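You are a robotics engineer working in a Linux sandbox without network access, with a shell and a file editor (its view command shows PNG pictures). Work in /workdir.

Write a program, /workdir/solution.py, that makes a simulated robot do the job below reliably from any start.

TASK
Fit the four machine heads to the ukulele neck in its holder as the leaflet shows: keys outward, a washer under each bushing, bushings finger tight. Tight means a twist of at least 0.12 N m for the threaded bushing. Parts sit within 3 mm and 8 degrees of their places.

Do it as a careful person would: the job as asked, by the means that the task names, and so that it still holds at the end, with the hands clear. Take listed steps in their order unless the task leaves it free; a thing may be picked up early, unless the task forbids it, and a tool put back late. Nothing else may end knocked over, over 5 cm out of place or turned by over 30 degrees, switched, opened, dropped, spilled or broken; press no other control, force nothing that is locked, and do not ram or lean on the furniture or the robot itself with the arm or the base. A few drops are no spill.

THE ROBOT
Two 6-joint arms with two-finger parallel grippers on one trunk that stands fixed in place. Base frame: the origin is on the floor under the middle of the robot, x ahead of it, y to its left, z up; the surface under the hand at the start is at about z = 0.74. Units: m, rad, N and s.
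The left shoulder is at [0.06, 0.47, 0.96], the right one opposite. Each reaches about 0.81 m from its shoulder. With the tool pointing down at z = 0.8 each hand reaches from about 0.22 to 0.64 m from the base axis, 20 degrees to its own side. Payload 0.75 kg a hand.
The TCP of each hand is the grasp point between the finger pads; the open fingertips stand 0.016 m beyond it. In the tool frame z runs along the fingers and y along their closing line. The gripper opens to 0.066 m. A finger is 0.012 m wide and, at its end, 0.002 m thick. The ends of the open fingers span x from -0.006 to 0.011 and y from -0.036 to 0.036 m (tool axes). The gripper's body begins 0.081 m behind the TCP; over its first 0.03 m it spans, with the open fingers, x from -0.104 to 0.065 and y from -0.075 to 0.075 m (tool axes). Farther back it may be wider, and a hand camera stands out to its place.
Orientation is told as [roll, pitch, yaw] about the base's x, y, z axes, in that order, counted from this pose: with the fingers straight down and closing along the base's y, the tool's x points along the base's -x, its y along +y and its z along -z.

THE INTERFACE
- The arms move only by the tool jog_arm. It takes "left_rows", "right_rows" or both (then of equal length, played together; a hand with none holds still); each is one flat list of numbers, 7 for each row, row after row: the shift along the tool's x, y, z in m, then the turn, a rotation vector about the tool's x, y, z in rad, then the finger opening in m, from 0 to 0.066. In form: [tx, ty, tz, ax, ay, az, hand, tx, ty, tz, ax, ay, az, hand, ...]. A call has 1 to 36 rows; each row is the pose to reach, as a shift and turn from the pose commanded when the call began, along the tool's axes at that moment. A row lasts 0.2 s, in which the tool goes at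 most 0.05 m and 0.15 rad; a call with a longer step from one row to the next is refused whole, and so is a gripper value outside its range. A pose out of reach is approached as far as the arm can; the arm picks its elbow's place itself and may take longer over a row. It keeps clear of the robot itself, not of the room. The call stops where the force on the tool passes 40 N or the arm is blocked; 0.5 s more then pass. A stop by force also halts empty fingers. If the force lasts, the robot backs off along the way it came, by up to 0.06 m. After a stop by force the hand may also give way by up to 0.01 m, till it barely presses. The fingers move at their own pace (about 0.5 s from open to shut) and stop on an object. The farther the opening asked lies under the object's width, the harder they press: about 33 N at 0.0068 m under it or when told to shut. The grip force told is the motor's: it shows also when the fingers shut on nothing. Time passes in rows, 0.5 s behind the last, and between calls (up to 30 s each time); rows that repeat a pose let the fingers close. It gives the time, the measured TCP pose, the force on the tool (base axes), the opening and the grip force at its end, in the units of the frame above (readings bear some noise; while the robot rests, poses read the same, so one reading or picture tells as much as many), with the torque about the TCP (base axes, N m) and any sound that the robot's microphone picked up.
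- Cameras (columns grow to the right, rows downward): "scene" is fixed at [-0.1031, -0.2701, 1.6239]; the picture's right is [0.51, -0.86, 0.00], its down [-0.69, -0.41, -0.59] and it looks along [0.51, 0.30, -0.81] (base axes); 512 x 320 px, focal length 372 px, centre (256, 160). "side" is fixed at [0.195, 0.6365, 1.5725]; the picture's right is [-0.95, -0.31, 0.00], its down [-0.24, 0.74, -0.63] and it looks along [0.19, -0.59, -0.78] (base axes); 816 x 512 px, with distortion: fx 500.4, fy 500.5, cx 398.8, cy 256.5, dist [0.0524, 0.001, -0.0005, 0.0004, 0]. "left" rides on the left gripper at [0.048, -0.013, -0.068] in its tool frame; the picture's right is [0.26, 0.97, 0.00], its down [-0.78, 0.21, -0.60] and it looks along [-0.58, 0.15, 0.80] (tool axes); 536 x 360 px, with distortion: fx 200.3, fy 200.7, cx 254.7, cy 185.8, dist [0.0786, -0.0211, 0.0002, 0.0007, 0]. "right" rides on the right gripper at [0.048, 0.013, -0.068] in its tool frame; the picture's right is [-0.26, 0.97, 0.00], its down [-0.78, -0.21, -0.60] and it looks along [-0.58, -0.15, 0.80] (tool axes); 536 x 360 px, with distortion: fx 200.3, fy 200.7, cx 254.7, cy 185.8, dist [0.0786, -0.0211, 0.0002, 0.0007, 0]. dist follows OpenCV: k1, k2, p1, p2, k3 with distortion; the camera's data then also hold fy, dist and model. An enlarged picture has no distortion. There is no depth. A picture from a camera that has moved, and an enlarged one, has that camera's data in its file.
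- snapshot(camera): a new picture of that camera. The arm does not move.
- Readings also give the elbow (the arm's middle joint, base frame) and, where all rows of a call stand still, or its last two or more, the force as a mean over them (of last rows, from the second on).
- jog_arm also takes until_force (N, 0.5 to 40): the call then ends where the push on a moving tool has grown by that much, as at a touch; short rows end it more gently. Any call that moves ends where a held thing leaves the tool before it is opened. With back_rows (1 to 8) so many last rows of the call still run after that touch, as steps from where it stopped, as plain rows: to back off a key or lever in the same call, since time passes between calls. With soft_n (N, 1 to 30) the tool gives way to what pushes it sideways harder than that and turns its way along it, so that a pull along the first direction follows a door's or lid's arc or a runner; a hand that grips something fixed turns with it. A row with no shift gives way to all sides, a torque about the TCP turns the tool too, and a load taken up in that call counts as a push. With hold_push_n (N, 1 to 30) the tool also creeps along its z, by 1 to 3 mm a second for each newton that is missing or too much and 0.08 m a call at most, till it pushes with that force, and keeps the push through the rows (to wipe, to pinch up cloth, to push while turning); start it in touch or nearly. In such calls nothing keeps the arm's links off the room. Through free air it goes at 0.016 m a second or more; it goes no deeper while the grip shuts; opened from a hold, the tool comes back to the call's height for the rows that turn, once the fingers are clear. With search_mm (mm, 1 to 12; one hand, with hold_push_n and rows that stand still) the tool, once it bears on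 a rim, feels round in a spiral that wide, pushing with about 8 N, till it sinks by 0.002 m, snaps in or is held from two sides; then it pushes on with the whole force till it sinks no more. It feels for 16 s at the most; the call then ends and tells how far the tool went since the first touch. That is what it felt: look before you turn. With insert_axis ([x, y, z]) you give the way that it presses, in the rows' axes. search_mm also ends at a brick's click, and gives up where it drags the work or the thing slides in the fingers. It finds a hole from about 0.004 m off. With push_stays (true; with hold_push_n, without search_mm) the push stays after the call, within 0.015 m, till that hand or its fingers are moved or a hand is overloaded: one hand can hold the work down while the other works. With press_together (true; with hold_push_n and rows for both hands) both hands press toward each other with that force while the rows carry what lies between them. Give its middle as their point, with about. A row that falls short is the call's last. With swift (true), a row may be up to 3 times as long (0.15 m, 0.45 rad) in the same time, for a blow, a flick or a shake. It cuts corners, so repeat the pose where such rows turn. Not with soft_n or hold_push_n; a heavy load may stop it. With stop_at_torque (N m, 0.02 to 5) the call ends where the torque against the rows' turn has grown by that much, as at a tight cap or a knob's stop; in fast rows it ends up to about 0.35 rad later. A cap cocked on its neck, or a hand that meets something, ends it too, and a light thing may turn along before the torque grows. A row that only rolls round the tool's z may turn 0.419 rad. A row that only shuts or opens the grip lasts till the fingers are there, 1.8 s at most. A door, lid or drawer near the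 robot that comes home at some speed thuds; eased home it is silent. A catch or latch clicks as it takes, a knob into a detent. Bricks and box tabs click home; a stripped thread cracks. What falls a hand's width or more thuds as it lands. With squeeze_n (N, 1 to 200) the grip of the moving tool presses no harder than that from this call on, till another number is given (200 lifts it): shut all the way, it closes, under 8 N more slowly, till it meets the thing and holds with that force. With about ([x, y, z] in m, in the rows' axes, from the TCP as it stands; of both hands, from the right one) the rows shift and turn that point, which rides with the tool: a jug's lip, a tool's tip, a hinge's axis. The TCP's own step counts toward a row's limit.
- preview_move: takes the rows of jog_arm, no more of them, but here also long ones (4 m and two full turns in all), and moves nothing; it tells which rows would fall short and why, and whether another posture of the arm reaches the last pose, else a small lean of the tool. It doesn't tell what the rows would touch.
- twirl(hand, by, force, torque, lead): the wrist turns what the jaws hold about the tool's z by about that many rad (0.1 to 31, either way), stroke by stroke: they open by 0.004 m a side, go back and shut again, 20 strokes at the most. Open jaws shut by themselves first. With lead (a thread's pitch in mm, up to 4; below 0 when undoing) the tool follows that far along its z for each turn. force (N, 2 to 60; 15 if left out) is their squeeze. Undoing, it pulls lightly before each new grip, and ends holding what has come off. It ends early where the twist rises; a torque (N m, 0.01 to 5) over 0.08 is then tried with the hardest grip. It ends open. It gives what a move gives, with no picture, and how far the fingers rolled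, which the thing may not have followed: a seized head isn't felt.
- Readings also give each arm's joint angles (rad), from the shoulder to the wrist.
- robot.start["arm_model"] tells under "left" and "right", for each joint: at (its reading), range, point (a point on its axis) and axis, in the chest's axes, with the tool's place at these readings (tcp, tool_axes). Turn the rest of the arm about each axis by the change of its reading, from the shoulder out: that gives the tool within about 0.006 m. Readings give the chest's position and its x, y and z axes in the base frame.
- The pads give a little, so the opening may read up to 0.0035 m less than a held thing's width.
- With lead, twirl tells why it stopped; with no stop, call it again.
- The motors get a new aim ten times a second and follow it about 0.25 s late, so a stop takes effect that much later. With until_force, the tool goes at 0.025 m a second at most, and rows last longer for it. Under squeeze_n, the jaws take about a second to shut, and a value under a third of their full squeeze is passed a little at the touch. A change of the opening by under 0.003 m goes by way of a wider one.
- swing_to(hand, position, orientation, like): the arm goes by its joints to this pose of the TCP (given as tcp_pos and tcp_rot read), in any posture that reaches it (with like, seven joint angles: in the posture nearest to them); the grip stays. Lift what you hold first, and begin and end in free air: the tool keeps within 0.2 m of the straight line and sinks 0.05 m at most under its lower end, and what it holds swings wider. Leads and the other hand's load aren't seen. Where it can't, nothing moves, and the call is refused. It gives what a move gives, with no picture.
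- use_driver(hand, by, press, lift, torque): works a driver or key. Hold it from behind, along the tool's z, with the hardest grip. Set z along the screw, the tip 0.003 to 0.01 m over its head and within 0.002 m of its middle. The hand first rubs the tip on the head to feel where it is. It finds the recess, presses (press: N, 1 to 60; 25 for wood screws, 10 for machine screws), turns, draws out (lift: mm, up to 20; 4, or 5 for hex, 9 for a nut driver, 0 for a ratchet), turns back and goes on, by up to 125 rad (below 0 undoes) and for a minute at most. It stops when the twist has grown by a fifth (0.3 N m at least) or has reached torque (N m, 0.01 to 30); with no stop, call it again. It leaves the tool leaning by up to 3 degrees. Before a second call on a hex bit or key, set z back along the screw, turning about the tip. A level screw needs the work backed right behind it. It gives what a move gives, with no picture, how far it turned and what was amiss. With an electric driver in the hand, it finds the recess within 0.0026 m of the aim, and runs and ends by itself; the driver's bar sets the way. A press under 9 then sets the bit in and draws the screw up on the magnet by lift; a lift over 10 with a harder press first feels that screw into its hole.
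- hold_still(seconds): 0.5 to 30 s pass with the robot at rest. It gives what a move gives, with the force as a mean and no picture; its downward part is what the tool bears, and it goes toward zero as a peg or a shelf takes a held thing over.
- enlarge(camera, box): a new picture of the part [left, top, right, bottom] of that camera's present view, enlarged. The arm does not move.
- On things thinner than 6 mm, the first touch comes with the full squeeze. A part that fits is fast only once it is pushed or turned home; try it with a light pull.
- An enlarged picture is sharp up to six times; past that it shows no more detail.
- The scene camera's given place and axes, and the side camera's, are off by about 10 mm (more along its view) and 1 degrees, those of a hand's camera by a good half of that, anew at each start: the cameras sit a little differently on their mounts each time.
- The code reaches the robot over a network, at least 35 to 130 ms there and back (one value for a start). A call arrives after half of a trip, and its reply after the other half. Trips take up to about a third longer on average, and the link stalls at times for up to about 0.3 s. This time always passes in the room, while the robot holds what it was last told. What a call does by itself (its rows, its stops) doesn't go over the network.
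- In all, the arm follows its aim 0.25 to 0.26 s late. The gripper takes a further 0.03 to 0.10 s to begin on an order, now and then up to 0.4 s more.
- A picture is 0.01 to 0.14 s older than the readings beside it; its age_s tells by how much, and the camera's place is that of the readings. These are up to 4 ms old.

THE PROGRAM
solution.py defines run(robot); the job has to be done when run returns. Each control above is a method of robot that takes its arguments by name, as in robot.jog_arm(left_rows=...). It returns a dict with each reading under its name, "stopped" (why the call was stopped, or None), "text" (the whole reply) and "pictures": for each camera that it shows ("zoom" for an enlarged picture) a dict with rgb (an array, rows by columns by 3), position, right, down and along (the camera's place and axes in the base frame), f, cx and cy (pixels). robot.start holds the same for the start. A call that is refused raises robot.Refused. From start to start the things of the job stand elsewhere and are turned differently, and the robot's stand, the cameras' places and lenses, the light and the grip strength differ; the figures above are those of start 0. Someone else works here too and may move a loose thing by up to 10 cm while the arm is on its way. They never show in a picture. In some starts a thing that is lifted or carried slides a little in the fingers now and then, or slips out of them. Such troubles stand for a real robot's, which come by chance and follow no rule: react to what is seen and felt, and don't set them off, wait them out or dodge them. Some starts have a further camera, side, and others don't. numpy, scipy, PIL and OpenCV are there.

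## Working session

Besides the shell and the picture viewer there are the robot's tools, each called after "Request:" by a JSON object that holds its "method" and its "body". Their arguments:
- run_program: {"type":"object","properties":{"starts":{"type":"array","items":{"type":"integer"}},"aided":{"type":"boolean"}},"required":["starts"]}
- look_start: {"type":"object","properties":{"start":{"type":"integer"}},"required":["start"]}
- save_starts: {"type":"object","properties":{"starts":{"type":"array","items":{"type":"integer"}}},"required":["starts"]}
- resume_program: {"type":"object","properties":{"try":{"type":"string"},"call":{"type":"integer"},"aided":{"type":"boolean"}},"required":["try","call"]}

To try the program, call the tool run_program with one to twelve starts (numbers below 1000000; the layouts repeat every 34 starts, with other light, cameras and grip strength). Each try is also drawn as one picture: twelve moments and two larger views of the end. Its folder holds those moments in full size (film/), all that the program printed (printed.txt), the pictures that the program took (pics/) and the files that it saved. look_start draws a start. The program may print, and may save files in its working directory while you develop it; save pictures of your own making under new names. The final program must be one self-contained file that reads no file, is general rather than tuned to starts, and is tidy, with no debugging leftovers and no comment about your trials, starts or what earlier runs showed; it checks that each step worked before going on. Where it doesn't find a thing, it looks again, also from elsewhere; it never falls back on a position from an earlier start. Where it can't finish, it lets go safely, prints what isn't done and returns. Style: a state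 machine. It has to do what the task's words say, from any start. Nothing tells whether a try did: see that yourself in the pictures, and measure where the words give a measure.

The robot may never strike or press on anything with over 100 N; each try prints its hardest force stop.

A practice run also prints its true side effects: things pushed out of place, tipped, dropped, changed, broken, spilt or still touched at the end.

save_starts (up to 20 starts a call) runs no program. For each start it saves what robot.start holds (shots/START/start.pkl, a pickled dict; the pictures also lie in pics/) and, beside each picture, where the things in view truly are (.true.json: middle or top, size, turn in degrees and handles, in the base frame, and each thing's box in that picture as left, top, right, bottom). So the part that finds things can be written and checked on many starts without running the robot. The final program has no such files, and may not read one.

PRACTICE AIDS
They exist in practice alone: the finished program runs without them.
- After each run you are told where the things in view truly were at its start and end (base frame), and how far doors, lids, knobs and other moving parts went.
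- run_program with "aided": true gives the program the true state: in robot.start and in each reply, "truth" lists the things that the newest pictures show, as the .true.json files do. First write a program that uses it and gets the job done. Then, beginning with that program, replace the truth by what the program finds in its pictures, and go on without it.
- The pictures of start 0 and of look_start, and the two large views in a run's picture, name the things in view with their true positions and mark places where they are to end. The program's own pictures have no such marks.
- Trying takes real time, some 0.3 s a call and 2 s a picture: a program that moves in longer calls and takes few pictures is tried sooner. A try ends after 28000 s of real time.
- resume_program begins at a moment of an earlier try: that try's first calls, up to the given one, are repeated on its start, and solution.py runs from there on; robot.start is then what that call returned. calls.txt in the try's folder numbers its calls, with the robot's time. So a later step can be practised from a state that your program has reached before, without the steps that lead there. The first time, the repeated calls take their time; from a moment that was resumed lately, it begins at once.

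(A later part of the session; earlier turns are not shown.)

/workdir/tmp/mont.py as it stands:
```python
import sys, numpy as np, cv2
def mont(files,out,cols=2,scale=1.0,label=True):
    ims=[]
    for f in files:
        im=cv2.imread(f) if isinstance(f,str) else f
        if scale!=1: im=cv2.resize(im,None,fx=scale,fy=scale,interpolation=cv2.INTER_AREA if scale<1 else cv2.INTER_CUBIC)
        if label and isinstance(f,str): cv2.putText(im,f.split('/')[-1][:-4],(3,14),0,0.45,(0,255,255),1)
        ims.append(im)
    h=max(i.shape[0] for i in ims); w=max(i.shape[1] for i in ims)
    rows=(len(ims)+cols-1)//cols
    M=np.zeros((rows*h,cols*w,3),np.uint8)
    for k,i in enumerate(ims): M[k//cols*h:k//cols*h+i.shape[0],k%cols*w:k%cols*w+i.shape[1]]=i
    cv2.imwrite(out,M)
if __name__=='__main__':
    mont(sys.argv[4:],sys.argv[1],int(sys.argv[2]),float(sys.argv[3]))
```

```bash
cd /workdir && cat src/p6_parts.py && cat tmp/t2.py
```

```text
# ---------------------------------------------------------------------------------------------
# Parts, and the choice of grasps that gets them to their places
# ---------------------------------------------------------------------------------------------


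def grasp(point, yaw, tilt, depth, roll=0.0):
    """The tool pose that has a point between the pads' middles, that far behind their ends."""
    R = attitude(yaw, tilt) @ turn(X * roll)
    return pose(np.array(point) * MM - R @ np.array([3.5, 0, 16 - depth]) * MM, R)


def grasps(holds, yaws, tilts, rolls=(0,)):
    """Tool poses in a part's frame, with their costs. A hold is a point, a depth and a cost; a yaw has a cost too."""
    choices = list(itertools.product(holds, yaws.items(), tilts, rolls))
    return (np.array([grasp(point, yaw * DEG, tilt * DEG, depth, roll * DEG)
                      for (point, depth, _), (yaw, _), tilt, roll in choices]),
            np.array([hold[2] + yaw[1] for hold, yaw, _, _ in choices], float))


def resting(shape, down):
    """The pose of a shape that lies on the origin with that direction of its own downward."""
    R = swing(unit(down), -Z) if down[2] < 0.99 else turn(X * np.pi)
    return pose(-Z * (shape.corners @ R[2]).min(), R)


class Kind:
    """A sort of loose thing and how it is recognised.

    downs are its directions that may face the table, period is the turn after which it looks the same,
    grain is the fineness of the search for it and least the merit that a fit of it must have.
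    outline is the part of its shape that is sought first, and mix_ups are the poses easily taken for its own.
    """

    def __init__(self, name, count, shape, downs, period, grain, least, outline=None, mix_ups=(np.eye(4),)):
        self.name, self.count, self.shape, self.outline, self.mix_ups = name, count, shape, outline or shape, mix_ups
        self.period, self.grain, self.least, self.small = period * DEG, grain * MM, least, shape.size < 0.05
        self.rests = [resting(shape, down) for down in downs]
        step = min((4 if self.small else 2.4) * self.grain / shape.size, 15 * DEG)
        self.lies = [spun(rest, np.arange(0, self.period if abs(rest[2, 2]) > 0.99 else 2 * np.pi, step))
                     for rest in self.rests]

    def fit(self, view, guess):
        """The fit of a thing that lies about there."""
        pixel = norm(carry(guess, self.shape.middle) - view.camera[:3, 3]) / view.f
        reaches = np.maximum(np.array([3, 2.5, 2, 1.5, 1, 0.7, 0.7]) * self.grain, 2 * pixel) / MM
        spread = [3 * self.grain] * 2 + [0.5 * MM, 0.004, 0.004, 0.15]
        fits = [Fit([view], self.shape, guess @ mix_up, spread, reaches) for mix_up in self.mix_ups]
        for fit in fits:
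            fit.kind, fit.evidence = self, (fit.merit - 0.25) * fit.length
        return max(fits, key=lambda fit: fit.evidence)

    def like(self, M, other):
        """Of the poses that look the same as M, the one most like another."""
        angle = heading(M[:3, :3].T @ other[:3, 0])
        return M @ level((0, 0, 0), angle - wrap(angle, self.period))


class Fitting(Kind):
    """A sort of part: also how it is gripped, and its heights in the holder when seated and when it enters.

    ways are the arguments of grasps(), and keen are those that differ for a part that is hard to get at.
    flats are the headings of the faces that the fingers turn toward themselves as they shut.
    """

    def __init__(self, *looks, width, seat, entry, keen, flats=(), **ways):
        super().__init__(*looks)
        self.width, self.opening, self.narrow = width * MM, min((width + 15) * MM, WIDE), (width + 9) * MM
        self.seat, self.entry = seat * MM, (entry - seat) * MM
        self.flats = [turn(Z * angle * DEG) @ X for angle in flats]
        self.grasps, self.costs = grasps(**ways)
        self.keen_ways = {**ways, **keen}

    def spans(self, gap):
        """Whether fingers that far apart can be holding such a part."""
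        return -3.5 * MM < gap - self.width < 2.5 * MM

    def keen_grasps(self):
        return grasps(**self.keen_ways)


def any_yaw(step):
    return dict.fromkeys(range(0, 360, step), 0)


BOARDS = Kind("washer board", 1, BOARD, [-Z], 360, 2.5, 0.45, Shape(BOARD.solids[:1], step=3), spun(np.eye(4), (0, np.pi)))
HEADS = Fitting("machine head", 4, HEAD, [-Z, Y, -Y, -X, (0.668, 0, 0.744)], 360, 1.0, 0.36,
                width=9.9, seat=PLATE, entry=NEST,
                holds=[((0, 0, 36), 8, 0)], yaws=any_yaw(10), tilts=range(-70, 71, 10),
                keen=dict(holds=[((0, 0, 36), 8, 0), ((0, 0, 40), 4, 1.5)], yaws=any_yaw(5), tilts=range(-70, 71, 2)))
NECKS = Fitting("neck", 1, NECK, [-Z], 360, 2.5, 0.6, Shape(NECK.solids[::2], step=2.5),
                [pose(X * shift * MM) for shift in range(-30, 31, 10)],
                width=48, seat=PLATE + BODY, entry=PLATE + POST, flats=(90, 270),
                holds=[((-157, 0, 15), 9, 0), ((-142, 0, 15), 9, 0.7), ((-172, 0, 15), 9, 0.7)],
                yaws={0: 0, 180: 0}, tilts=range(-30, 31, 5), keen=dict(rolls=np.arange(-11, 12, 2)))
WASHERS = Fitting("washer", 4, WASHER, [-Z], 10, 0.7, 0.6,
                  width=21, seat=PLATE + BODY + HEADSTOCK, entry=PLATE + POST,
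                  holds=[((0, 0, 0.8), 2.5, 0), ((0, 0, 0.8), 0.3, 3)], yaws=any_yaw(10), tilts=range(-45, 46, 5),
                  keen=dict(yaws=any_yaw(5), tilts=range(-50, 51, 2)))
BUSHINGS = Fitting("bushing", 4, BUSHING, [-Z, Z, Y, (0, 0.931, -0.366)], 60, 0.7, 0.42,
                   width=17, seat=PLATE + BODY + HEADSTOCK + WASHER_TOP - BARREL, entry=PLATE + POST,
                   flats=range(30, 360, 60), holds=[((0, 0, 10.2), 4, 0), ((0, 0, 6), 4, 1.5)],
                   yaws={yaw: yaw % 60 / 20 for yaw in range(0, 360, 30)}, tilts=range(-180, 180, 5),
                   keen=dict(holds=[((0, 0, 10.2), 4, 0), ((0, 0, 6), 4, 1.5), ((0, 0, 12), 3, 0.5), ((0, 0, 12.5), 1, 2)],
                             yaws=any_yaw(5), tilts=range(-180, 180, 2)))
FITTINGS = HEADS, NECKS, WASHERS, BUSHINGS


class Part:
    """A thing with its pose; once it is fitted, post is the number of its post.

    merit tells how well it was seen at the last close look, and sight from which direction.
    """

    def __init__(self, kind, M):
        self.kind, self.pose, self.post, self.tight = kind, M, None, False
        self.merit, self.sight = 0.0, Z

    @property
    def body(self):
        return self.kind.shape.solids, self.pose

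    @property
    def middle(self):
        return carry(self.pose, self.kind.shape.middle)


def effort(arm, tools, gaps, terrain, slack=0.0):
    """How awkward each of these tool poses is; infinite where it can't be taken. Slack cuts into the margins."""
    cost = np.full(tools.shape[:-2], np.inf)
    upright = (tools[..., 2, 2] < -np.cos(56 * DEG + 20 * slack)) & (abs(tools[..., 2, 1]) < np.sin(12 * DEG))
    keys = np.round(tools[upright].reshape(-1, 16) @ np.sqrt(np.arange(16.0) + np.pi), 12)
    _, first, same = np.unique(keys, return_index=True, return_inverse=True)
    tools, costs = tools[upright][first], np.full(len(first), np.inf)
    fit = arm.reaches(tools, 3 * MM - slack) & arm.reaches(shifted(tools, Z * 0.04), 3 * MM - slack)
    room = np.zeros(len(tools))
    for gap in gaps:
        room[fit] = np.minimum(room[fit], terrain.hand_room(tools[fit], gap, terrain.fine))
        fit &= room >= -slack / 2
    tools = tools[fit]
    costs[fit] = ((np.arccos(-tools[:, 2, 2].clip(-1, 1)) / (30 * DEG)) ** 2 + 10 * abs(tools[:, 2, 1])
                  + np.maximum(0.04 - arm.spare(shifted(tools, Z * 0.02)), 0) / 0.03
                  + sum(~arm.reaches(tools, margin * MM) for margin in (2, 0, -2, -4)) - room[fit] / MM
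                  + 0.3 * (1 + (tools[:, :3, 0] * unit(arm.wrist(tools))).sum(1))
                  + 1.5 * (terrain.hand_room(tools, max(gaps), terrain.medium) < 0))
    cost[upright] = costs[same]
    return cost


Move = collections.namedtuple("Move", "cost part arm grip opening goal post", defaults=(None, None))


class Planner:
    """Finds the cheapest next move of a kind of part, on its way to a post.

    Where no grasp suits both ends, the part goes by way of stops, where it is put down and gripped anew.
    """

    def __init__(self, arms, kind, whim=0, slack=0.0):
        self.arms, self.kind, self.grasps, self.slack = arms, kind, kind.grasps, slack
        self.costs = kind.costs + whim * np.random.default_rng(whim).random((2, len(kind.costs))) / 2
        self.holding = next((arm for arm in arms if arm.part), None)

    def efforts(self, poses, terrain):
        """The effort at each of a part's poses, for each arm and each grasp; the last is the one that is held."""
        poses, gaps = np.array(poses)[:, None], (self.kind.opening, self.kind.width)
        efforts = np.full((len(poses), 2, len(self.grasps) + 1), np.inf)
        for k, arm in enumerate(self.arms):
            efforts[:, k, :-1] = effort(arm, poses @ self.grasps, gaps, terrain, self.slack) + self.costs[k]
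            if arm is self.holding:
                efforts[:, k, -1:] = effort(arm, poses @ inverse(arm.held), gaps, terrain, 6 * MM + self.slack / 2)
        return efforts

    def start(self, part, terrain):
        if not self.holding:
            return self.efforts([part.pose], terrain)[0]
        efforts = np.full((2, len(self.grasps) + 1), np.inf)
        efforts[self.arms.index(self.holding), -1] = 0
        return efforts

    def best(self, starts, goals, post, onward):
        """The best move of one of the parts to one of the goals, from where the rest of the way costs onward."""
        moves = []
        for part, start in starts.items():
            total = start + onward
            goal, arm, grip = np.unravel_index(total.argmin(), total.shape)
            grip = self.grasps[grip % len(self.grasps)]
            moves.append(Move(total.min(), part, self.arms[arm], grip, self.kind.opening, goals[goal], post))
        return min(moves, key=lambda move: move.cost)

    def detour(self, starts, stops, between, final):
        """The best move to a stop, given the efforts there and at the final goals."""
        onward = final.min(0)
        for _ in range(4):
            by_stop = between + 4 + (between + onward).min((1, 2), keepdims=True)
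            onward = np.minimum(onward, by_stop.min(0))
        return self.best(starts, stops, None, by_stop)
exec(open('/workdir/tmp/rp.py').read())
st=pickle.load(open('/workdir/shots/5/start.pkl','rb'))
class R: start=st
J=Job(R)
def setup(hx,lx,lyaw=-86.3,hz=0.7396):
    J.holder=level((hx*MM,0.023,hz),-89.5*DEG); J.leaflet=level((lx*MM,0.124,hz),lyaw*DEG); J.parts=[]
    for kind in (HEADS,NECKS,WASHERS):
        for k in range(kind.count):
            p=Part(kind,J.seat(kind,k)); p.post=k; J.parts.append(p)
setup(556,690)
np.set_printoptions(linewidth=250)
for post,arm in ((0,J.arms[1]),(2,J.arms[0])):
    print('post',post,J.seat(BUSHINGS,post)[:3,3],arm.side)
    T=J.terrain(*(o for o in J.parts if o.kind.small and o.post==post))
    yaws=np.arange(-30,131,10)*(1 if post==0 else -1)
    print('yaw  ',' '.join('%9d'%y for y in yaws))
    for tilt in range(25,66,5):
        tools=np.array([spanner(J.seat(BUSHINGS,post)[:3,3],y*DEG,tilt*DEG) for y in yaws])
        sp=arm.spare(tools); room=np.min([T.hand_room(tools,g,T.fine) for g in (LOOSE,BUSHINGS.width)],0)
        r=arm.reaches(tools,0); r2=arm.reaches(tools,-0.006)
        print('%3d  '%tilt,' '.join('%4.0f/%3.0f%s'%(a*1000,max(b*1000,-99),' ' if c else '*' if d else 'x') for a,b,c,d in zip(sp,room,r,r2)))
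```

```bash
cd /workdir && sed -n 200,275p src/p8_job.py
```

```text
    # Fitting

    def enter(self, arm, goal, post):
        """Brings the held part past the entry of its place; returns its seat as seen."""
        kind = arm.part.kind
        self.carry_over(arm, goal, kind.entry + 0.025)
        for attempt in range(12):
            if attempt % 3 == 0:
                self.bring(arm, goal, kind.entry + (8 if kind is HEADS else 16) * MM)
                spin = turn(Z * (0, 0, 2.5, -2.5)[attempt // 3] * DEG)
                seat = pose(self.sight_seat(arm, kind, post)[0], spin @ goal[:3, :3])
            aim = shifted(seat, (attempt > 1) * 0.6 * MM * np.array([np.cos(2.4 * attempt), np.sin(2.4 * attempt), 0]))
            self.bring(arm, aim, kind.entry + 3 * MM, 0.005)
            arm.hover(aim[:3, 3] + Z * kind.entry, arm.held[:3, 3], 0.35 * MM, 2.5 * MM)
            before = (arm.load - seat)[:3, 3] * 1000; J = arm.levers(arm.held[:3, 3]); before[:2] -= J[:2, 1] / J[2, 1] * (before[2] - kind.entry * 1000)  #dev
            arm.sink(arm.held[:3, 3], 10 * MM)
            log('SUNK', kind.name, arm.side, post, attempt, 'tilt %.0f' % (np.arccos(-arm.tool[2, 2]) / DEG), before, (arm.load - seat)[:3, 3] * 1000, 'in' if arm.load[2, 3] - seat[2, 3] < kind.entry - 3.2 * MM else 'BLOCKED')  #dev
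            if arm.load[2, 3] - seat[2, 3] < kind.entry - 3.2 * MM:
                return seat
            arm.lift(0.011, 0.004)
        raise Setback(f"the {kind.name} doesn't go in")

    def fit_part(self, arm, goal, post):
        kind = arm.part.kind
        seat = self.enter(arm, goal, post)
        if kind is WASHERS:
            # It is let go well centred, for the bushing to pass through, with the fingertips just clear.
            height = 2 * MM - carry(inverse(arm.held), hand_points(round(kind.width, 3))[0])[:, 2].min()
            self.bring(arm, seat, height, 0.005)
            arm.hover(seat[:3, 3] + Z * height, arm.held[:3, 3], 0.8 * MM)
            seat[:3, 3] = self.sight_seat(arm, kind, post)[0]
            arm.hover(seat[:3, 3] + Z * height, arm.held[:3, 3], 0.3 * MM, height=1.2 * MM)
        elif kind is BUSHINGS:
            self.bring(arm, seat, 4.5 * MM, 0.003, learn=0)
        log('release', (arm.load - seat)[:3, 3] * 1000)  #dev
        part = self.let_go(arm)
        part.pose = shifted(self.seat(kind, post), Z * 6 * MM * (kind is BUSHINGS))
        part.pose[:3, :3] = goal[:3, :3]
        self.parts.remove(part)
        if self.judge(arm, part, post):
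            self.parts.append(part)
        if part.post is None:
            raise Setback(f"the {kind.name} doesn't sit right")

    def watch_neck(self, watcher):
        """Takes a camera to where it sees the headstock over the holder, clear of the hand that brings the neck."""
        point = self.seat(NECKS, 0)[:3, 3] + Z * 0.02
        tools = self.vantages(watcher, point, (0.2, 0.24), (14,), range(-40, 41, 10), range(0, 50, 5))
        tools = tools[(tools[:, :3, 3] - point) @ self.holder[:3, 0] > 0.04]
        if not len(tools):
            raise Setback(f"the {watcher.side} hand can't watch the neck")
        self.out.add(watcher)
        watcher.grip(WIDE)
        self.travel(watcher, tools[tools[:, 2, 2].argmin()], blind=True)

    def sight_neck(self, watcher, guess):
        """The neck's pose, as a camera sees it over the holder, or None."""
        view = watcher.look(np.vstack([carry(guess, NECK.solids[0].corners), carry(self.holder, HOLDER.solids[1].corners)]))
        view.blockers.append((hand_solids(watcher.other.gap) + PALM, watcher.other.tool))
        by_holes = [Fit([view], HOLES, shifted(guess, Z * height * MM), [3 * MM] * 3 + [0.5 * DEG] * 3,
                        [5, 4, 3, 2, 1.5, 1]).pose for height in (0, 7, 14, -5)]
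        neck = best_fit(view, NECK, [guess, *by_holes], 1, [2 * MM] * 3 + [1 * DEG] * 3, [2, 1.5, 1, 0.7, 0.7])
        view.blockers += [(NECK.solids, neck.pose)] + self.assembly(self.fitted(NECKS))
        holder = Fit([view], HOLDER, self.holder, [1.5 * MM] * 3 + [0.3 * DEG] * 3, [3, 2, 1.5, 1, 0.7, 0.7])
        seen = self.holder @ inverse(holder.pose) @ neck.pose
        log('neck %.2f holder %.2f' % (neck.merit, holder.merit), 'off', fmt(inverse(self.seat(NECKS, 0)) @ seen), 'from guess', fmt(inverse(guess) @ seen)); snap('neck', view, (NECK, neck.pose), (HOLDER, holder.pose))  #dev
        return seen if min(neck.merit, holder.merit) > 0.3 else None

    def judge_neck(self, watcher, part):
        """Looks whether the neck sits right, and notes it. Tells if it is seen over the holder at all."""
        seat = self.seat(NECKS, 0)
        seen = self.sight_neck(watcher, seat)
        if seen is not None:
            offset = (seen - seat)[:3, 3]
            sits = norm(offset[:2]) < 4 * MM and offset[2] < 2.8 * MM and lean(seen) < 2 * DEG
```

```bash
cd /workdir && cat src/p4_arm.py; wc -l runs/039_start213/calls.txt; ls runs/039_start213/pics | wc -l; ls runs/039_start213/film
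```

```text
# ---------------------------------------------------------------------------------------------
# Arms
# ---------------------------------------------------------------------------------------------

JOINTS = [0, 1, 3, 4, 5, 6]
SHOULDER = np.eye(6)[1]
DOWN = np.diag([-1.0, 1.0, -1.0])
WIDE = 0.066
# The length of the upper arm and of the forearm, and the least slope that the shoulder allows the former.
LINK, LOWEST = 0.303, 0.21
# How far friction makes each joint trail its command.
TRAIL = np.array([1.8, 14.0, 6.0, 2.5, 3.0, 3.0]) * 1e-3


class Setback(Exception):
    """A step did not work out; the job goes on from what it then finds."""


def attitude(yaw, tilt=0.0):
    """The tool's axes with the closing line level and the fingers tilted away from the camera."""
    return turn(Z * yaw) @ turn(-Y * tilt) @ DOWN


class Chain:
    """The kinematics of one arm: its joints' axes and its tool's pose at the readings zero."""

    def __init__(self, zero, points, axes, tool):
        self.zero, self.points, self.axes, self.tool = zero, points, axes, tool
        self.skew = np.cross(np.eye(3), axes[:, None])
        self.shoulder, self.hand = points[1], norm(tool[:3, 3] - points[4])

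    def forward(self, q):
        """The tool's pose, and its Jacobian in base axes."""
        angle = (q - self.zero)[:, None, None]
        links = np.tile(np.eye(4), (6, 1, 1))
        links[:, :3, :3] += np.sin(angle) * self.skew + (1 - np.cos(angle)) * self.skew @ self.skew
        links[:, :3, 3] = self.points - np.einsum("nij,nj->ni", links[:, :3, :3], self.points)
        for i in range(1, 6):
            links[i] = links[i - 1] @ links[i]
        M = links[5] @ self.tool
        axes = np.einsum("nij,nj->ni", links[:, :3, :3], self.axes)
        points = np.einsum("nij,nj->ni", links[:, :3, :3], self.points) + links[:, :3, 3]
        return M, np.hstack([np.cross(axes, M[:3, 3] - points), axes]).T

    def error(self, q, goal):
        M, J = self.forward(q)
        return np.r_[goal[:3, 3] - M[:3, 3], turn_vector(goal[:3, :3] @ M[:3, :3].T)], J

    def solve(self, goal, q):
        for _ in range(20):
            error, J = self.error(q, goal)
            step = np.linalg.solve(J.T @ J + 1e-6 * np.eye(6), J.T @ error)
            q = q + step * min(1.0, 0.3 / (abs(step).max() + 1e-9))
            q[2] = max(q[2], 0.3)
            if abs(step).max() < 1e-4:
                break
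        return q


class Model:
    """Where an arm's tool and camera truly are at given readings.

    The errors are six joint offsets, four sags under gravity, the camera's mount and each joint's seat.
    """

    SPREAD = np.r_[np.array([1, 1, 1, 3, 3, 3]) * DEG, [1 * DEG] * 4, [6 * MM] * 3, [0.6 * DEG] * 3,
                   [0.5 * MM] * 3, [0.5 * DEG] * 3, ([0.5 * MM] * 3 + [0.15 * DEG] * 3) * 5]

    def __init__(self, chain, mount, errors):
        self.offsets, self.sags, self.eye = errors[:6], np.r_[0, errors[6:10], 0], mount @ nudge(errors[10:16])
        M, points, axes = np.eye(4), [], []
        for point, axis, seat in zip(chain.points, chain.axes, errors[16:].reshape(6, 6)):
            M = M @ pose(point) @ nudge(seat) @ pose(-point)
            points.append(carry(M, point))
            axes.append(M[:3, :3] @ axis)
        self.chain = Chain(chain.zero, np.array(points), np.array(axes), M @ chain.tool)

    def bend(self, q):
        """What the links' true angles have beyond the readings q."""
        return self.offsets + self.sags * self.chain.forward(q)[1][2]

    def forward(self, q):
        return self.chain.forward(q + self.bend(q))

    def solve(self, goal, near):
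        bend = self.bend(near)
        links = self.chain.solve(goal, near + bend)
        return links - self.bend(links - bend)


class Arm:
    """One arm, driven in true poses: it makes up for its model's errors and its joints' friction."""

    def __init__(self, robot, side):
        start = robot.start
        self.robot, self.side, self.sign = robot, side, 1 if side == "left" else -1
        chest, told = pose(start["chest position"], np.array(start["chest axes"]).T), start["arm_model"][side]
        zero, points, axes = (np.array(told[name])[JOINTS] for name in ("at", "point", "axis"))
        self.chain = Chain(zero, carry(chest, points), unit(axes) @ chest[:3, :3].T,
                           chest @ squared(told["tcp"], told["tool_axes"]))
        self.read(start)
        self.command, self.lead, self.opening = self.q.copy(), np.zeros(6), min(self.gap, WIDE)
        self.part = self.held = self.picked_at = self.other = None
        self.lens = start["pictures"][side]
        self.mount = inverse(self.chain.forward(self.q)[0]) @ camera_pose(self.lens)
        self.model = Model(self.chain, self.mount, 0 * Model.SPREAD)

    def read(self, reply):
        """Takes in the joint readings, sharpened by the finer reading of the tool's place."""
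        roll, pitch, yaw = reply[self.side + "_tcp_rot"]
        R = turn(Z * yaw) @ turn(Y * pitch) @ turn(X * roll) @ DOWN
        self.q = np.array(reply[self.side + "_joint angles"])[JOINTS]
        self.gap = reply[self.side + "_finger_gap"]
        error, J = self.chain.error(self.q, pose(reply[self.side + "_tcp_pos"], R))
        weighted = J.T * np.array([100, 100, 100, 1, 1, 1])
        self.q = self.q + np.linalg.solve(weighted @ J + 0.2 * np.eye(6), weighted @ error)

    @property
    def tool(self):
        return self.model.forward(self.q)[0]

    @property
    def load(self):
        """The pose of the part that the hand holds."""
        return self.tool @ self.held

    @property
    def holds(self):
        """Whether the fingers are as far apart as the part in the hand is wide."""
        return self.part is not None and self.part.kind.spans(self.gap)

    @property
    def eye(self):
        """The camera's pose in the tool frame."""
        return self.model.eye

    def wrist(self, tool):
        """The wrist's middle, from the shoulder."""
        return tool[..., :3, 3] - self.chain.hand * tool[..., :3, 2] - self.chain.shoulder

    def twist(self, tool):
        """The tool's yaw about its own axis, counted from the arm's bearing."""
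        upright = swing(tool[:3, 2], -Z) @ tool[:3, :3]
        return wrap(heading(-upright[:, 0]) - heading(self.wrist(tool)))

    def spare(self, tools):
        """How much farther out the wrist can go before the elbow is nearly straight or the shoulder is at its end."""
        wrist = self.wrist(tools)
        out = np.maximum(norm(wrist[..., :2]) - LINK * np.cos(LOWEST), 0)
        down = np.maximum(LINK * np.sin(LOWEST) - wrist[..., 2], 0)
        return np.minimum(2 * LINK - 6 * MM - norm(wrist), LINK - np.hypot(out, down))

    def reaches(self, tools, margin=0.0):
        """Which of these tool poses the arm takes well away from its limits."""
        wrist = self.wrist(tools)
        span = norm(wrist)
        out = unit(wrist * [1, 1, 0])
        slope = np.arcsin(wrist[..., 2] / span) - np.arccos(np.minimum(span / (2 * LINK), 1))
        forearm = out * np.cos(slope)[..., None] + Z * np.sin(slope)[..., None]
        across = np.cross(Z, out)
        under = np.cross(across, forearm)
        fingers = tools[..., :3, 2]
        bent = (fingers * under).sum(-1)
        rolled = np.arctan2((fingers * across).sum(-1), bent)
        pitch_axis = unit(np.cross(forearm, fingers))
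        return ((self.spare(tools) > 6 * MM + margin) & (norm(wrist[..., :2]) > 0.17) & (span > 0.2)
                & (bent > 0.27 + 20 * margin) & (abs(rolled) < 1.1) & ((fingers * forearm).sum(-1) > -0.45)
                & ((tools[..., :3, 1] * pitch_axis).sum(-1) > np.cos(2.8 - 20 * margin)))

    def call(self, control, **options):
        try:
            reply = getattr(self.robot, control)(**options)
        except self.robot.Refused as refusal:
            raise Setback(str(refusal)) from refusal
        # An arm at rest creeps, so both are read.
        self.read(reply)
        self.other.read(reply)
        return reply

    def drive(self, joints, openings=None, learn=1.0, **options):
        """Runs through a list of joint readings.

        learn is the share of the final miss that later moves make up for; in touch it must be 0.
        """
        if openings is None:
            openings = [self.opening] * len(joints)
        before, aims = self.command - self.lead, []
        for q in joints:
            moves = abs(q - before) > 2e-4
            self.lead = np.where(moves, np.sign(q - before) * TRAIL, self.lead)
            before = np.where(moves, q, before)
            aims.append(before + self.lead)
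        self.send(aims, openings, **options)
        self.command = self.command + learn * (self.q + self.lead - self.command)

    def send(self, aims, openings, **options):
        """Sends a list of joint commands as they are, but for splitting long steps and long lists."""
        pending = list(zip(aims, openings))
        while pending:
            origin = self.chain.forward(self.command)[0]
            last, before, rows, held = self.command, origin, [], self.holds
            while pending and len(rows) < 36 and norm(six(inverse(origin) @ before)[3:]) < 2.6:
                aim, opening = pending[0]
                M = self.chain.forward(aim)[0]
                step = six(inverse(before) @ M)
                if norm(step[:3]) > 0.048 or norm(step[3:]) > 0.142:
                    pending.insert(0, ((last + aim) / 2, opening))
                    continue
                rows.append([*six(inverse(origin) @ M), opening])
                last, before = pending.pop(0)[0], M
            reply = self.call("jog_arm", **{self.side + "_rows": np.ravel(rows).tolist()}, **options)
            self.command, self.opening = last, rows[-1][6]
            short = re.findall(r"short by ([\d.]+) m", reply["text"])
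            if reply["stopped"] or max(map(float, short), default=0) > 3 * MM:
                self.command, self.lead = self.q.copy(), np.zeros(6)
                raise Setback(reply["stopped"] or f"the {self.side} arm fell short")
            if held and not self.holds:
                raise Setback(f"the {self.part.kind.name} has left the fingers")

    def line(self, a, b, pace):
        """Poses from a to b, with the wrist in reach and the last joint away from its ends."""
        twists = self.twist(a), self.twist(b)
        spin = twists[1] + heading(self.wrist(b)) - twists[0] - heading(self.wrist(a))
        swung = norm(b[:3, 2] - a[:3, 2])
        steps = int(np.ceil(max(norm(b[:3, 3] - a[:3, 3]) / pace, np.hypot(spin, swung) / 0.115, 1)))
        upright = swing(a[:3, 2], -Z) @ a[:3, :3]
        for t in np.arange(1, steps) / steps:
            R = swing(-Z, unit(a[:3, 2] * (1 - t) + b[:3, 2] * t)) @ turn(Z * spin * t) @ upright
            yield self.within_reach(pose(a[:3, 3] * (1 - t) + b[:3, 3] * t, R))
        yield b

    def within_reach(self, tool):
        return shifted(tool, unit(self.wrist(tool) * [1, 1, 0]) * min(0.0, 1.1 * self.spare(tool)))

    def path(self, goals, pace):
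        joints, here = [self.q], self.tool
        for goal in goals:
            for M in self.line(here, goal, pace):
                joints.append(self.model.solve(M, joints[-1]))
                if norm(six(inverse(M) @ self.model.forward(joints[-1])[0])) > 0.01:
                    raise Setback(f"the way is out of the {self.side} arm's reach")
            here = goal
        return joints[1:]

    def move(self, *goals, pace=0.04, opening=None, **options):
        joints = self.path(goals, pace)
        joints.append(joints[-1])
        self.drive(joints, [self.opening if opening is None else opening] * len(joints), **options)

    def levers(self, point):
        """The Jacobian of a point of the tool frame."""
        tool, J = self.model.forward(self.q)
        J[:3] += np.cross(J[3:].T, tool[:3, :3] @ point).T
        return J

    def wrist_step(self, J, shift):
        """The joint changes by which the wrist, which has the least friction, makes a level shift."""
        return np.r_[0, 0, 0, np.linalg.solve(J[[0, 1, 5], 3:], np.r_[shift[:2], 0])]

    def sink(self, point, depth):
        """Lowers a point of the tool frame; what it meets, it presses lightly.

        The first millimetres follow the arc of the shoulder alone, which no friction can bend.
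        """
        J, joints = self.levers(point), [1, 3, 4, 5]
        arc, plumb = -SHOULDER / J[2, 1], np.zeros(6)
        plumb[joints] = np.linalg.solve(J[[0, 1, 2, 5]][:, joints], [0, 0, -1, 0])
        depths = [*np.linspace(0, depth, int(depth / (2.5 * MM)) + 2)[1:], depth, depth]
        self.drive([self.command - self.lead + arc * min(d, 6 * MM) + plumb * max(d - 6 * MM, 0) for d in depths], learn=0)

    def hover(self, target, point, within, above=0.0, height=1.5 * MM, tries=14):
        """Corrects the hand at rest until a point of the tool frame is so far above a target on the shoulder's arc."""
        made_up, kick, rise = np.zeros(3), SHOULDER * TRAIL, 0.0
        for attempt in range(tries):
            J = self.levers(point)
            arc = J[:3, 1] / J[2, 1]
            miss = target + arc * above - carry(self.tool, point)
            aside = miss - arc * miss[2]
            log('  hover', (aside + Z * miss[2]) * -1000)  #dev
            if norm(aside) < within * (1 + attempt / tries) and abs(miss[2]) < height:
                break
            made_up += miss
            if norm(made_up) > 0.02 + norm(miss):
                raise Setback(f"something holds the {self.side} hand back")
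            if norm(aside) > 3 * MM:
                self.move(shifted(self.tool, miss))
                continue
            step, aims = self.wrist_step(J, aside * (0.8 if norm(aside) > 1.5 * MM else 0.5)), []
            if abs(miss[2]) > 0.8 * height:
                # The shoulder is sent past its aim to overcome its friction; less far each time it overshoots.
                kick, rise = kick * (0.75 if miss[2] * rise < 0 else 1), miss[2]
                step += SHOULDER * 0.8 * (rise - J[2] @ step) / J[2, 1]
                aims = [self.command - self.lead + step + np.sign(step[1]) * kick] * 3
            aims.append(self.command - self.lead + step)
            self.lead = np.zeros(6)
            self.send(aims, [self.opening] * len(aims))

    def grip(self, opening, **options):
        """Sets the fingers and waits for them."""
        self.send([self.command] * 2, [opening] * 2, **options)

    def lift(self, by, pace=0.01):
        self.move(self.within_reach(shifted(self.tool, Z * by)), pace=pace)

    def pixel(self, points):
        """Where points of the base frame lie in the camera's plain picture."""
        P = carry(inverse(self.tool @ self.eye), points)
        ray = P[..., :2] / np.maximum(P[..., 2:], 0.01)
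        stretch = 1 + self.lens.get("dist", [0])[0] * np.minimum((ray ** 2).sum(-1, keepdims=True), 1)
        return self.lens["f"] * ray * stretch + [self.lens["cx"], self.lens["cy"]]

    def look(self, points=None):
        """A picture, enlarged round these points if there are any."""
        size = np.array(self.lens["rgb"].shape[1::-1], float)
        low, high = np.zeros(2), size
        if points is not None:
            pixels = np.clip(self.pixel(points), 0, size)
            half = size / 2 * np.clip((np.ptp(pixels, axis=0) / size).max(), 1 / 6, 1)
            middle = np.clip((pixels.min(0) + pixels.max(0)) / 2, half, size - half)
            low, high = middle - half, middle + half
        reply = self.robot.enlarge(camera=self.side, box=[int(round(v)) for v in (*low, *high)])
        fingers = hand_solids(self.gap + 2.5 * MM * (self.part is not None))
        return View(reply["pictures"]["zoom"], self.tool @ self.eye, [(fingers, self.tool)])
752 runs/039_start213/calls.txt
374
00_0s.png
01_47s.png
02_86s.png
03_137s.png
04_197s.png
05_280s.png
06_346s.png
07_474s.png
08_651s.png
09_804s.png
10_941s.png
11_1046s.png
```

```bash
cd /workdir && sed -n 275,330p src/p8_job.py; cat runs/039_start213/printed.txt | head -40; ls runs/039_start213/pics | grep png | tr '\n' ' ' | sed 's/.png//g' | cut -c1-3000
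```

```text
            sits = norm(offset[:2]) < 4 * MM and offset[2] < 2.8 * MM and lean(seen) < 2 * DEG
            part.pose, part.post = (seat, 0) if sits else (seen, None)
        return seen is not None

    def fit_neck(self, arm, goal):
        watcher, entry = arm.other, NECKS.entry
        self.carry_over(arm, goal, entry + 0.025)
        self.bring(arm, goal, entry + 0.01)
        self.check_hold(arm)
        self.watch_neck(watcher)

        def height_seen():
            seen = self.sight_neck(watcher, arm.load)
            if seen is None or not arm.holds:
                raise Setback("the neck isn't seen in the fingers over the holder")
            arm.held = inverse(arm.tool) @ seen
            return arm.load[2, 3] - goal[2, 3]

        def lower(height, hover):
            """Takes the neck to a height over its seat, and returns by how much it is seen to stay above that."""
            self.bring(arm, goal, height, 0.004, learn=float(height > entry))
            if hover and arm.load[2, 3] - goal[2, 3] < height + 5 * MM:
                arm.hover(goal[:3, 3] + Z * height, arm.held[:3, 3], 0.6 * MM)
            return height_seen() - height

        height_seen()
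        for height, hover in ((entry + 5 * MM, True), (entry + 4 * MM, True), (entry - 6 * MM, False), (12 * MM, True)):
            if lower(height, hover) > 5 * MM and height < entry:
                raise Setback("the neck catches on the posts")
        for _ in range(4):
            lower(11 * MM, True)
            arm.hover(goal[:3, 3] + Z * 7.5 * MM, arm.held[:3, 3], 0.5 * MM, 3 * MM)
            arm.sink(arm.held[:3, 3], 12 * MM)
            if height_seen() < 4.5 * MM:
                break
        else:
            raise Setback("the neck catches on the heads")
        part = self.let_go(arm)
        self.judge_neck(watcher, part)
        if part.post is None:
            raise Setback("the neck doesn't sit right")

    # Screwing

    def room_to_turn(self, part):
        """The arm, the middle yaw and the tilt with which strokes of a sixth of a turn are easiest."""
        tilts, yaws = np.arange(-10, 56, 5) * DEG, np.arange(0, 360, 10) * DEG
        tools = np.array([[spanner(self.seat(BUSHINGS, part.post)[:3, 3], yaw, tilt) for yaw in yaws] for tilt in tilts])
        terrain = self.terrain(*(other for other in self.parts if other.kind.small and other.post == part.post))
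        costs = np.array([effort(arm, tools, (LOOSE, BUSHINGS.width), terrain, 3 * MM) for arm in self.arms])
        costs = sum(np.roll(costs if abs(k) < 4 else np.minimum(costs, 20), k, axis=2) for k in range(-4, 5))
        if np.isinf(costs.min()):
            raise Setback("no hand has room to turn the bushing")
        arm, tilt, yaw = np.unravel_index(costs.argmin(), costs.shape)
        log('SPANNER', part.post, self.arms[arm].side, 'tilt', tilts[tilt] / DEG, 'yaw', yaws[yaw] / DEG, 'cost %.1f' % (costs.min() / 9))  #dev
        return self.arms[arm], yaws[yaw], tilts[tilt]
Place: the machine head doesn't sit right.
Place: the neck catches on the heads.
Place: the neck catches on the posts.
Place: the neck catches on the posts.
Place: the neck catches on the posts.
Place: the neck catches on the posts.
Place: the neck catches on the posts.
Place: the neck catches on the posts.
Place: the neck catches on the posts.
Place: the neck catches on the posts.
Place: the neck catches on the posts.
Place: the neck catches on the posts.
Place: the neck catches on the posts.
Not done - neck: 1 not fitted; washer: 4 not fitted; bushing: 4 not fitted.
000_left 000_right 000_scene 000_side 003_zoom 006_zoom 007_zoom 010_zoom 013_zoom 016_zoom 018_zoom 021_zoom 023_zoom 026_zoom 032_zoom 034_zoom 037_zoom 039_zoom 042_zoom 044_zoom 047_zoom 050_zoom 051_zoom 055_zoom 056_zoom 060_zoom 061_zoom 063_zoom 064_zoom 065_zoom 067_zoom 068_zoom 070_zoom 071_zoom 072_zoom 073_zoom 075_zoom 076_zoom 078_zoom 082_zoom 083_zoom 084_zoom 085_zoom 086_zoom 087_zoom 090_zoom 091_zoom 093_zoom 094_zoom 097_zoom 100_zoom 101_zoom 102_zoom 106_zoom 107_zoom 108_zoom 110_zoom 113_zoom 115_zoom 118_zoom 120_zoom 122_zoom 124_zoom 125_zoom 130_zoom 136_zoom 140_zoom 141_zoom 184_zoom 185_zoom 233_zoom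 234_zoom 253_zoom 256_zoom 260_zoom 264_zoom 265_zoom 292_zoom 297_zoom 310_zoom 314_zoom 326_zoom 335_zoom 339_zoom 340_zoom 366_zoom 367_zoom 399_zoom 400_zoom 413_zoom 418_zoom 424_zoom 428_zoom 438_zoom 442_zoom 445_zoom 446_zoom 463_zoom 467_zoom 468_zoom 469_zoom 470_zoom 473_zoom 478_zoom 482_zoom 485_zoom 490_zoom 493_zoom 495_zoom 500_zoom 503_zoom 513_zoom 520_zoom 522_zoom 526_zoom 530_zoom 533_zoom 543_zoom 545_zoom 551_zoom 554_zoom 561_zoom 566_zoom 568_zoom 570_zoom 575_zoom 578_zoom 580_zoom 586_zoom 588_zoom 590_zoom 595_zoom 598_zoom 604_zoom 610_zoom 612_zoom 614_zoom 620_zoom 623_zoom 625_zoom 628_zoom 630_zoom 632_zoom 637_zoom 640_zoom 646_zoom 649_zoom 651_zoom 654_zoom 659_zoom 662_zoom 664_zoom 668_zoom 670_zoom 672_zoom 677_zoom 680_zoom 688_zoom 691_zoom 693_zoom 695_zoom 700_zoom 703_zoom 706_zoom 712_zoom 714_zoom 716_zoom 721_zoom 724_zoom 729_zoom 733_zoom 735_zoom 737_zoom 742_zoom 751_zoom 758_zoom 761_zoom 765_zoom 770_zoom 773_zoom 775_zoom 777_zoom 782_zoom 785_zoom 787_zoom 798_zoom 800_zoom 
```

```bash
cd /workdir && cat src/p2b_things.py; sed -n 1,12p runs/039_start213/calls.txt | cut -c1-200
```

```text
# Each thing's origin lies on its underside; the holder's and the neck's amid the four posts.
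POSTS = np.array([(27, 23), (27, -23), (-27, 23), (-27, -23)], float)
RIDGES = np.array([(x, -25) for x in (-67.5, -22.5, 22.5, 67.5)])
PLATE, NEST, BODY, POST, HEADSTOCK, WASHER_TOP, BARREL, HEX = 18.0, 24.0, 16.0, 50.0, 14.0, 1.6, 7.0, 13.5
UPPER = ("upper",)


def holder_shape():
    pockets = [prism(oblong(15.36, 12.38, post), PLATE, NEST) for post in POSTS]
    return Shape([prism(oblong(52, 40.5), PLATE, NEST, pockets),
                  prism(box(-70.3, 74.5, -79.5, 79.5), 0, PLATE, rims=UPPER)],
                 [drawn(at(ring(11.8, post * [1, 60.25 / 23]), PLATE)) for post in POSTS]
                 + [drawn(at([(-72, y), (-130, y)], PLATE), False) for y in (-45, 45)], step=2.5)


def tail_shape():
    cheeks = [prism(box(-375, -335, *edges), PLATE, 44, rims=UPPER) for edges in ((-39.5, -32), (32, 39.5))]
    return Shape([prism(box(-385, -70.3, -45, 45), 0, PLATE, rims=UPPER),
                  prism(box(-375, -335, -32, 32), PLATE, PLATE + BODY, rims=UPPER), *cheeks], step=3)


def head_shape():
    """The key points along x."""
    stem = [at(ring(2.1, (0, 10.3), 12), x)[:, [2, 0, 1]] for x in (11.7, 26.6)]
    key = mirrored([(26.6, 3.7), (36.1, 11.5), (43.3, 9.8), (45.3, 6.4)])
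    return Shape([prism(oblong(11.7, 14.7, radius=4.4), 0, BODY), prism(ring(5.7), BODY, 23.5, rims=UPPER),
                  prism(ring(4.95), 23.5, 40, rims=()), prism(ring(4.95), 46.5, 48, rims=()),
                  prism(ring(4.95), 48, POST, top=ring(3.8), rims=UPPER), Solid(*stem, rims=()),
                  prism(key, 8.7, 12.8)], step=1.2)


def neck_shape():
    outline = mirrored([(-71, 23), (-63.8, 25.8), (-49.7, 38.7), (0, 37.8), (46, 40.3), (55.2, 39), (68.1, 6)])
    frets = -78 - 520 * (1 - 2 ** (-np.arange(1, 15) / 12))
    return Shape([prism(outline, 0, HEADSTOCK, [prism(ring(7.05, post), 0, HEADSTOCK) for post in POSTS], UPPER),
                  prism(mirrored([(-377.5, 26.4), (-78, 22)]), 0, 24.9, rims=UPPER),
                  prism(box(-78, -74, -22, 22), 21, 27.6, rims=UPPER)],
                 [drawn(at([(x + side, -21), (x + side, 21)], 25.6), False) for x in frets for side in (-0.9, 0.9)],
                 step=2.5)


def board_shape():
    return Shape([prism(oblong(90, 55), 0, 10, rims=UPPER)]
                 + [prism(oblong(3.75, 20, ridge), 10, 18, rims=UPPER) for ridge in RIDGES]
                 + [prism(ring(4, (x, 28), 16), 10, 18, rims=UPPER) for x, _ in RIDGES], step=3)


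def bushing_shape():
    """The hexagon's corners lie on x, so its flats face y."""
    return Shape([prism(ring(9.82, corners=6), BARREL, HEX, [prism(ring(5.2), BARREL, HEX, rims=UPPER)]),
                  prism(ring(5.75), 0, BARREL, [prism(ring(5.2), 0, BARREL, rims=("lower",))])], step=0.8)


def leaflet_shape():
    """The lower half of the leaning card with its print, from the middle of its foot; it leans along y."""
    lines = [[(-211, 140), (-211, 0), (211, 0), (211, 140)], [(-202, 139.5), (202, 139.5)],
             *([(x, 7), (x, 139.5)] for x in (-101, 51)),
             [(152, 52), (57, 52), (57, 79), (152, 79), (152, 89), (196, 89), (196, 40), (152, 40)]]
    return Shape([], [drawn(at(line, 0) @ turn(X * 60 * DEG).T, False) for line in lines], step=6)


HOLDER, TAIL, HEAD, NECK = holder_shape(), tail_shape(), head_shape(), neck_shape()
BOARD, BUSHING, LEAFLET = board_shape(), bushing_shape(), leaflet_shape()
LEAFLET_STEPS = [prism(box(-215, 215, y - 3, 195), 0, (y + 8) * np.tan(60 * DEG)) for y in range(0, 150, 8)]
HOLES = Shape([], [drawn(at(ring(7.05, post), HEADSTOCK)) for post in POSTS], step=1.2)
POST_TOP = Shape([prism(ring(4.95), 32, 40, rims=()), *HEAD.solids[3:5]], step=0.6)
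WASHER = Shape([prism(ring(10.5, corners=40), 0, WASHER_TOP, [prism(ring(6.47, corners=40), 0, WASHER_TOP)])])


def hand_solids(gap):
    """Each finger's tip and root, in the tool frame."""
    solids = []
    for side in (-1, 1):
        def section(x0, x1, y0, y1, z):
            return at(box(x0, x1, *sorted(side * (gap / MM / 2 + np.array([y0, y1])))), z)
        knuckle = section(-12.2, 14.7, 2.9, 15.6, -15)
        solids += [Solid(knuckle, section(-1.4, 8.5, 0, 1.7, 16)), Solid(section(-37, 30, 3, 42, -75), knuckle)]
    return solids


# The point between the pads' ends that hovering steers, in the tool frame.
PAD = np.array([3.5, 0, 12]) * MM
# The gripper's rail, its two cameras and the wrist, in the tool frame.
PALM = [prism(box(-27, 22, -75, 75), -103, -75), prism(box(25, 67, -25, 25), -100, -64),
        prism(box(-112, -30, -30, 30), -142, -93), prism(oblong(40, 40), -250, -103)]
# The platform that carries the arms, in the base frame.
PLATFORM = [prism(box(-200, 178, -800, 800), 0, 840)]
1 2.4 s jog_arm
2 4.0 s jog_arm
3 4.2 s enlarge
4 5.7 s jog_arm
5 5.8 s enlarge
6 6.1 s enlarge
7 7.6 s jog_arm
8 10.3 s jog_arm
9 10.4 s enlarge
10 16.7 s jog_arm
11 16.9 s enlarge
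12 22.7 s jog_arm
```

```bash
cd /workdir/runs/039_start213/pics && python3 /workdir/tmp/mont.py /workdir/tmp/m1.png 5 0.6 141_zoom.png 184_zoom.png 185_zoom.png 233_zoom.png 234_zoom.png 253_zoom.png 264_zoom.png 265_zoom.png 292_zoom.png 297_zoom.png 339_zoom.png 340_zoom.png 366_zoom.png 367_zoom.png 399_zoom.png 400_zoom.png 445_zoom.png 446_zoom.png 463_zoom.png 467_zoom.png 468_zoom.png 469_zoom.png 470_zoom.png 473_zoom.png 478_zoom.png
```

```text
(no output)
```

View /workdir/tmp/m1.png

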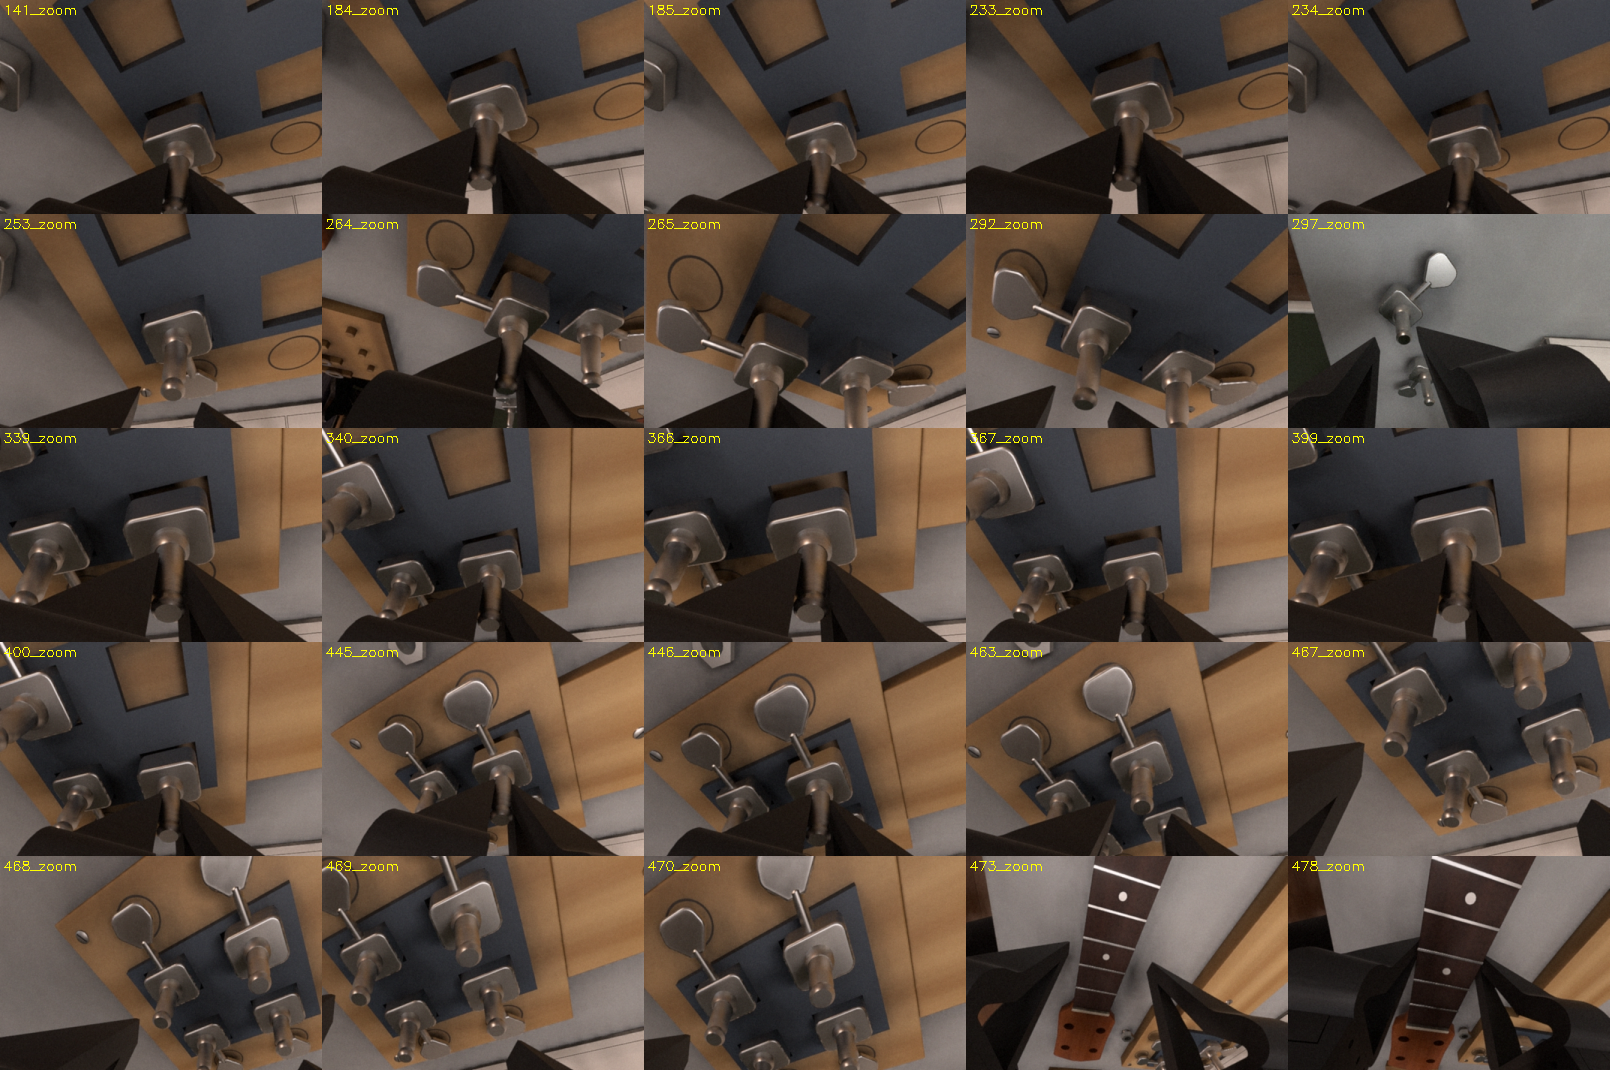

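```bash
cd /workdir/runs/039_start213/pics && python3 /workdir/tmp/mont.py /workdir/tmp/m1.png 3 1.0 253_zoom.png 256_zoom.png 467_zoom.png 469_zoom.png 503_zoom.png 522_zoom.png 545_zoom.png 554_zoom.png 566_zoom.png 580_zoom.png 777_zoom.png 787_zoom.png
```

```text
(no output)
```

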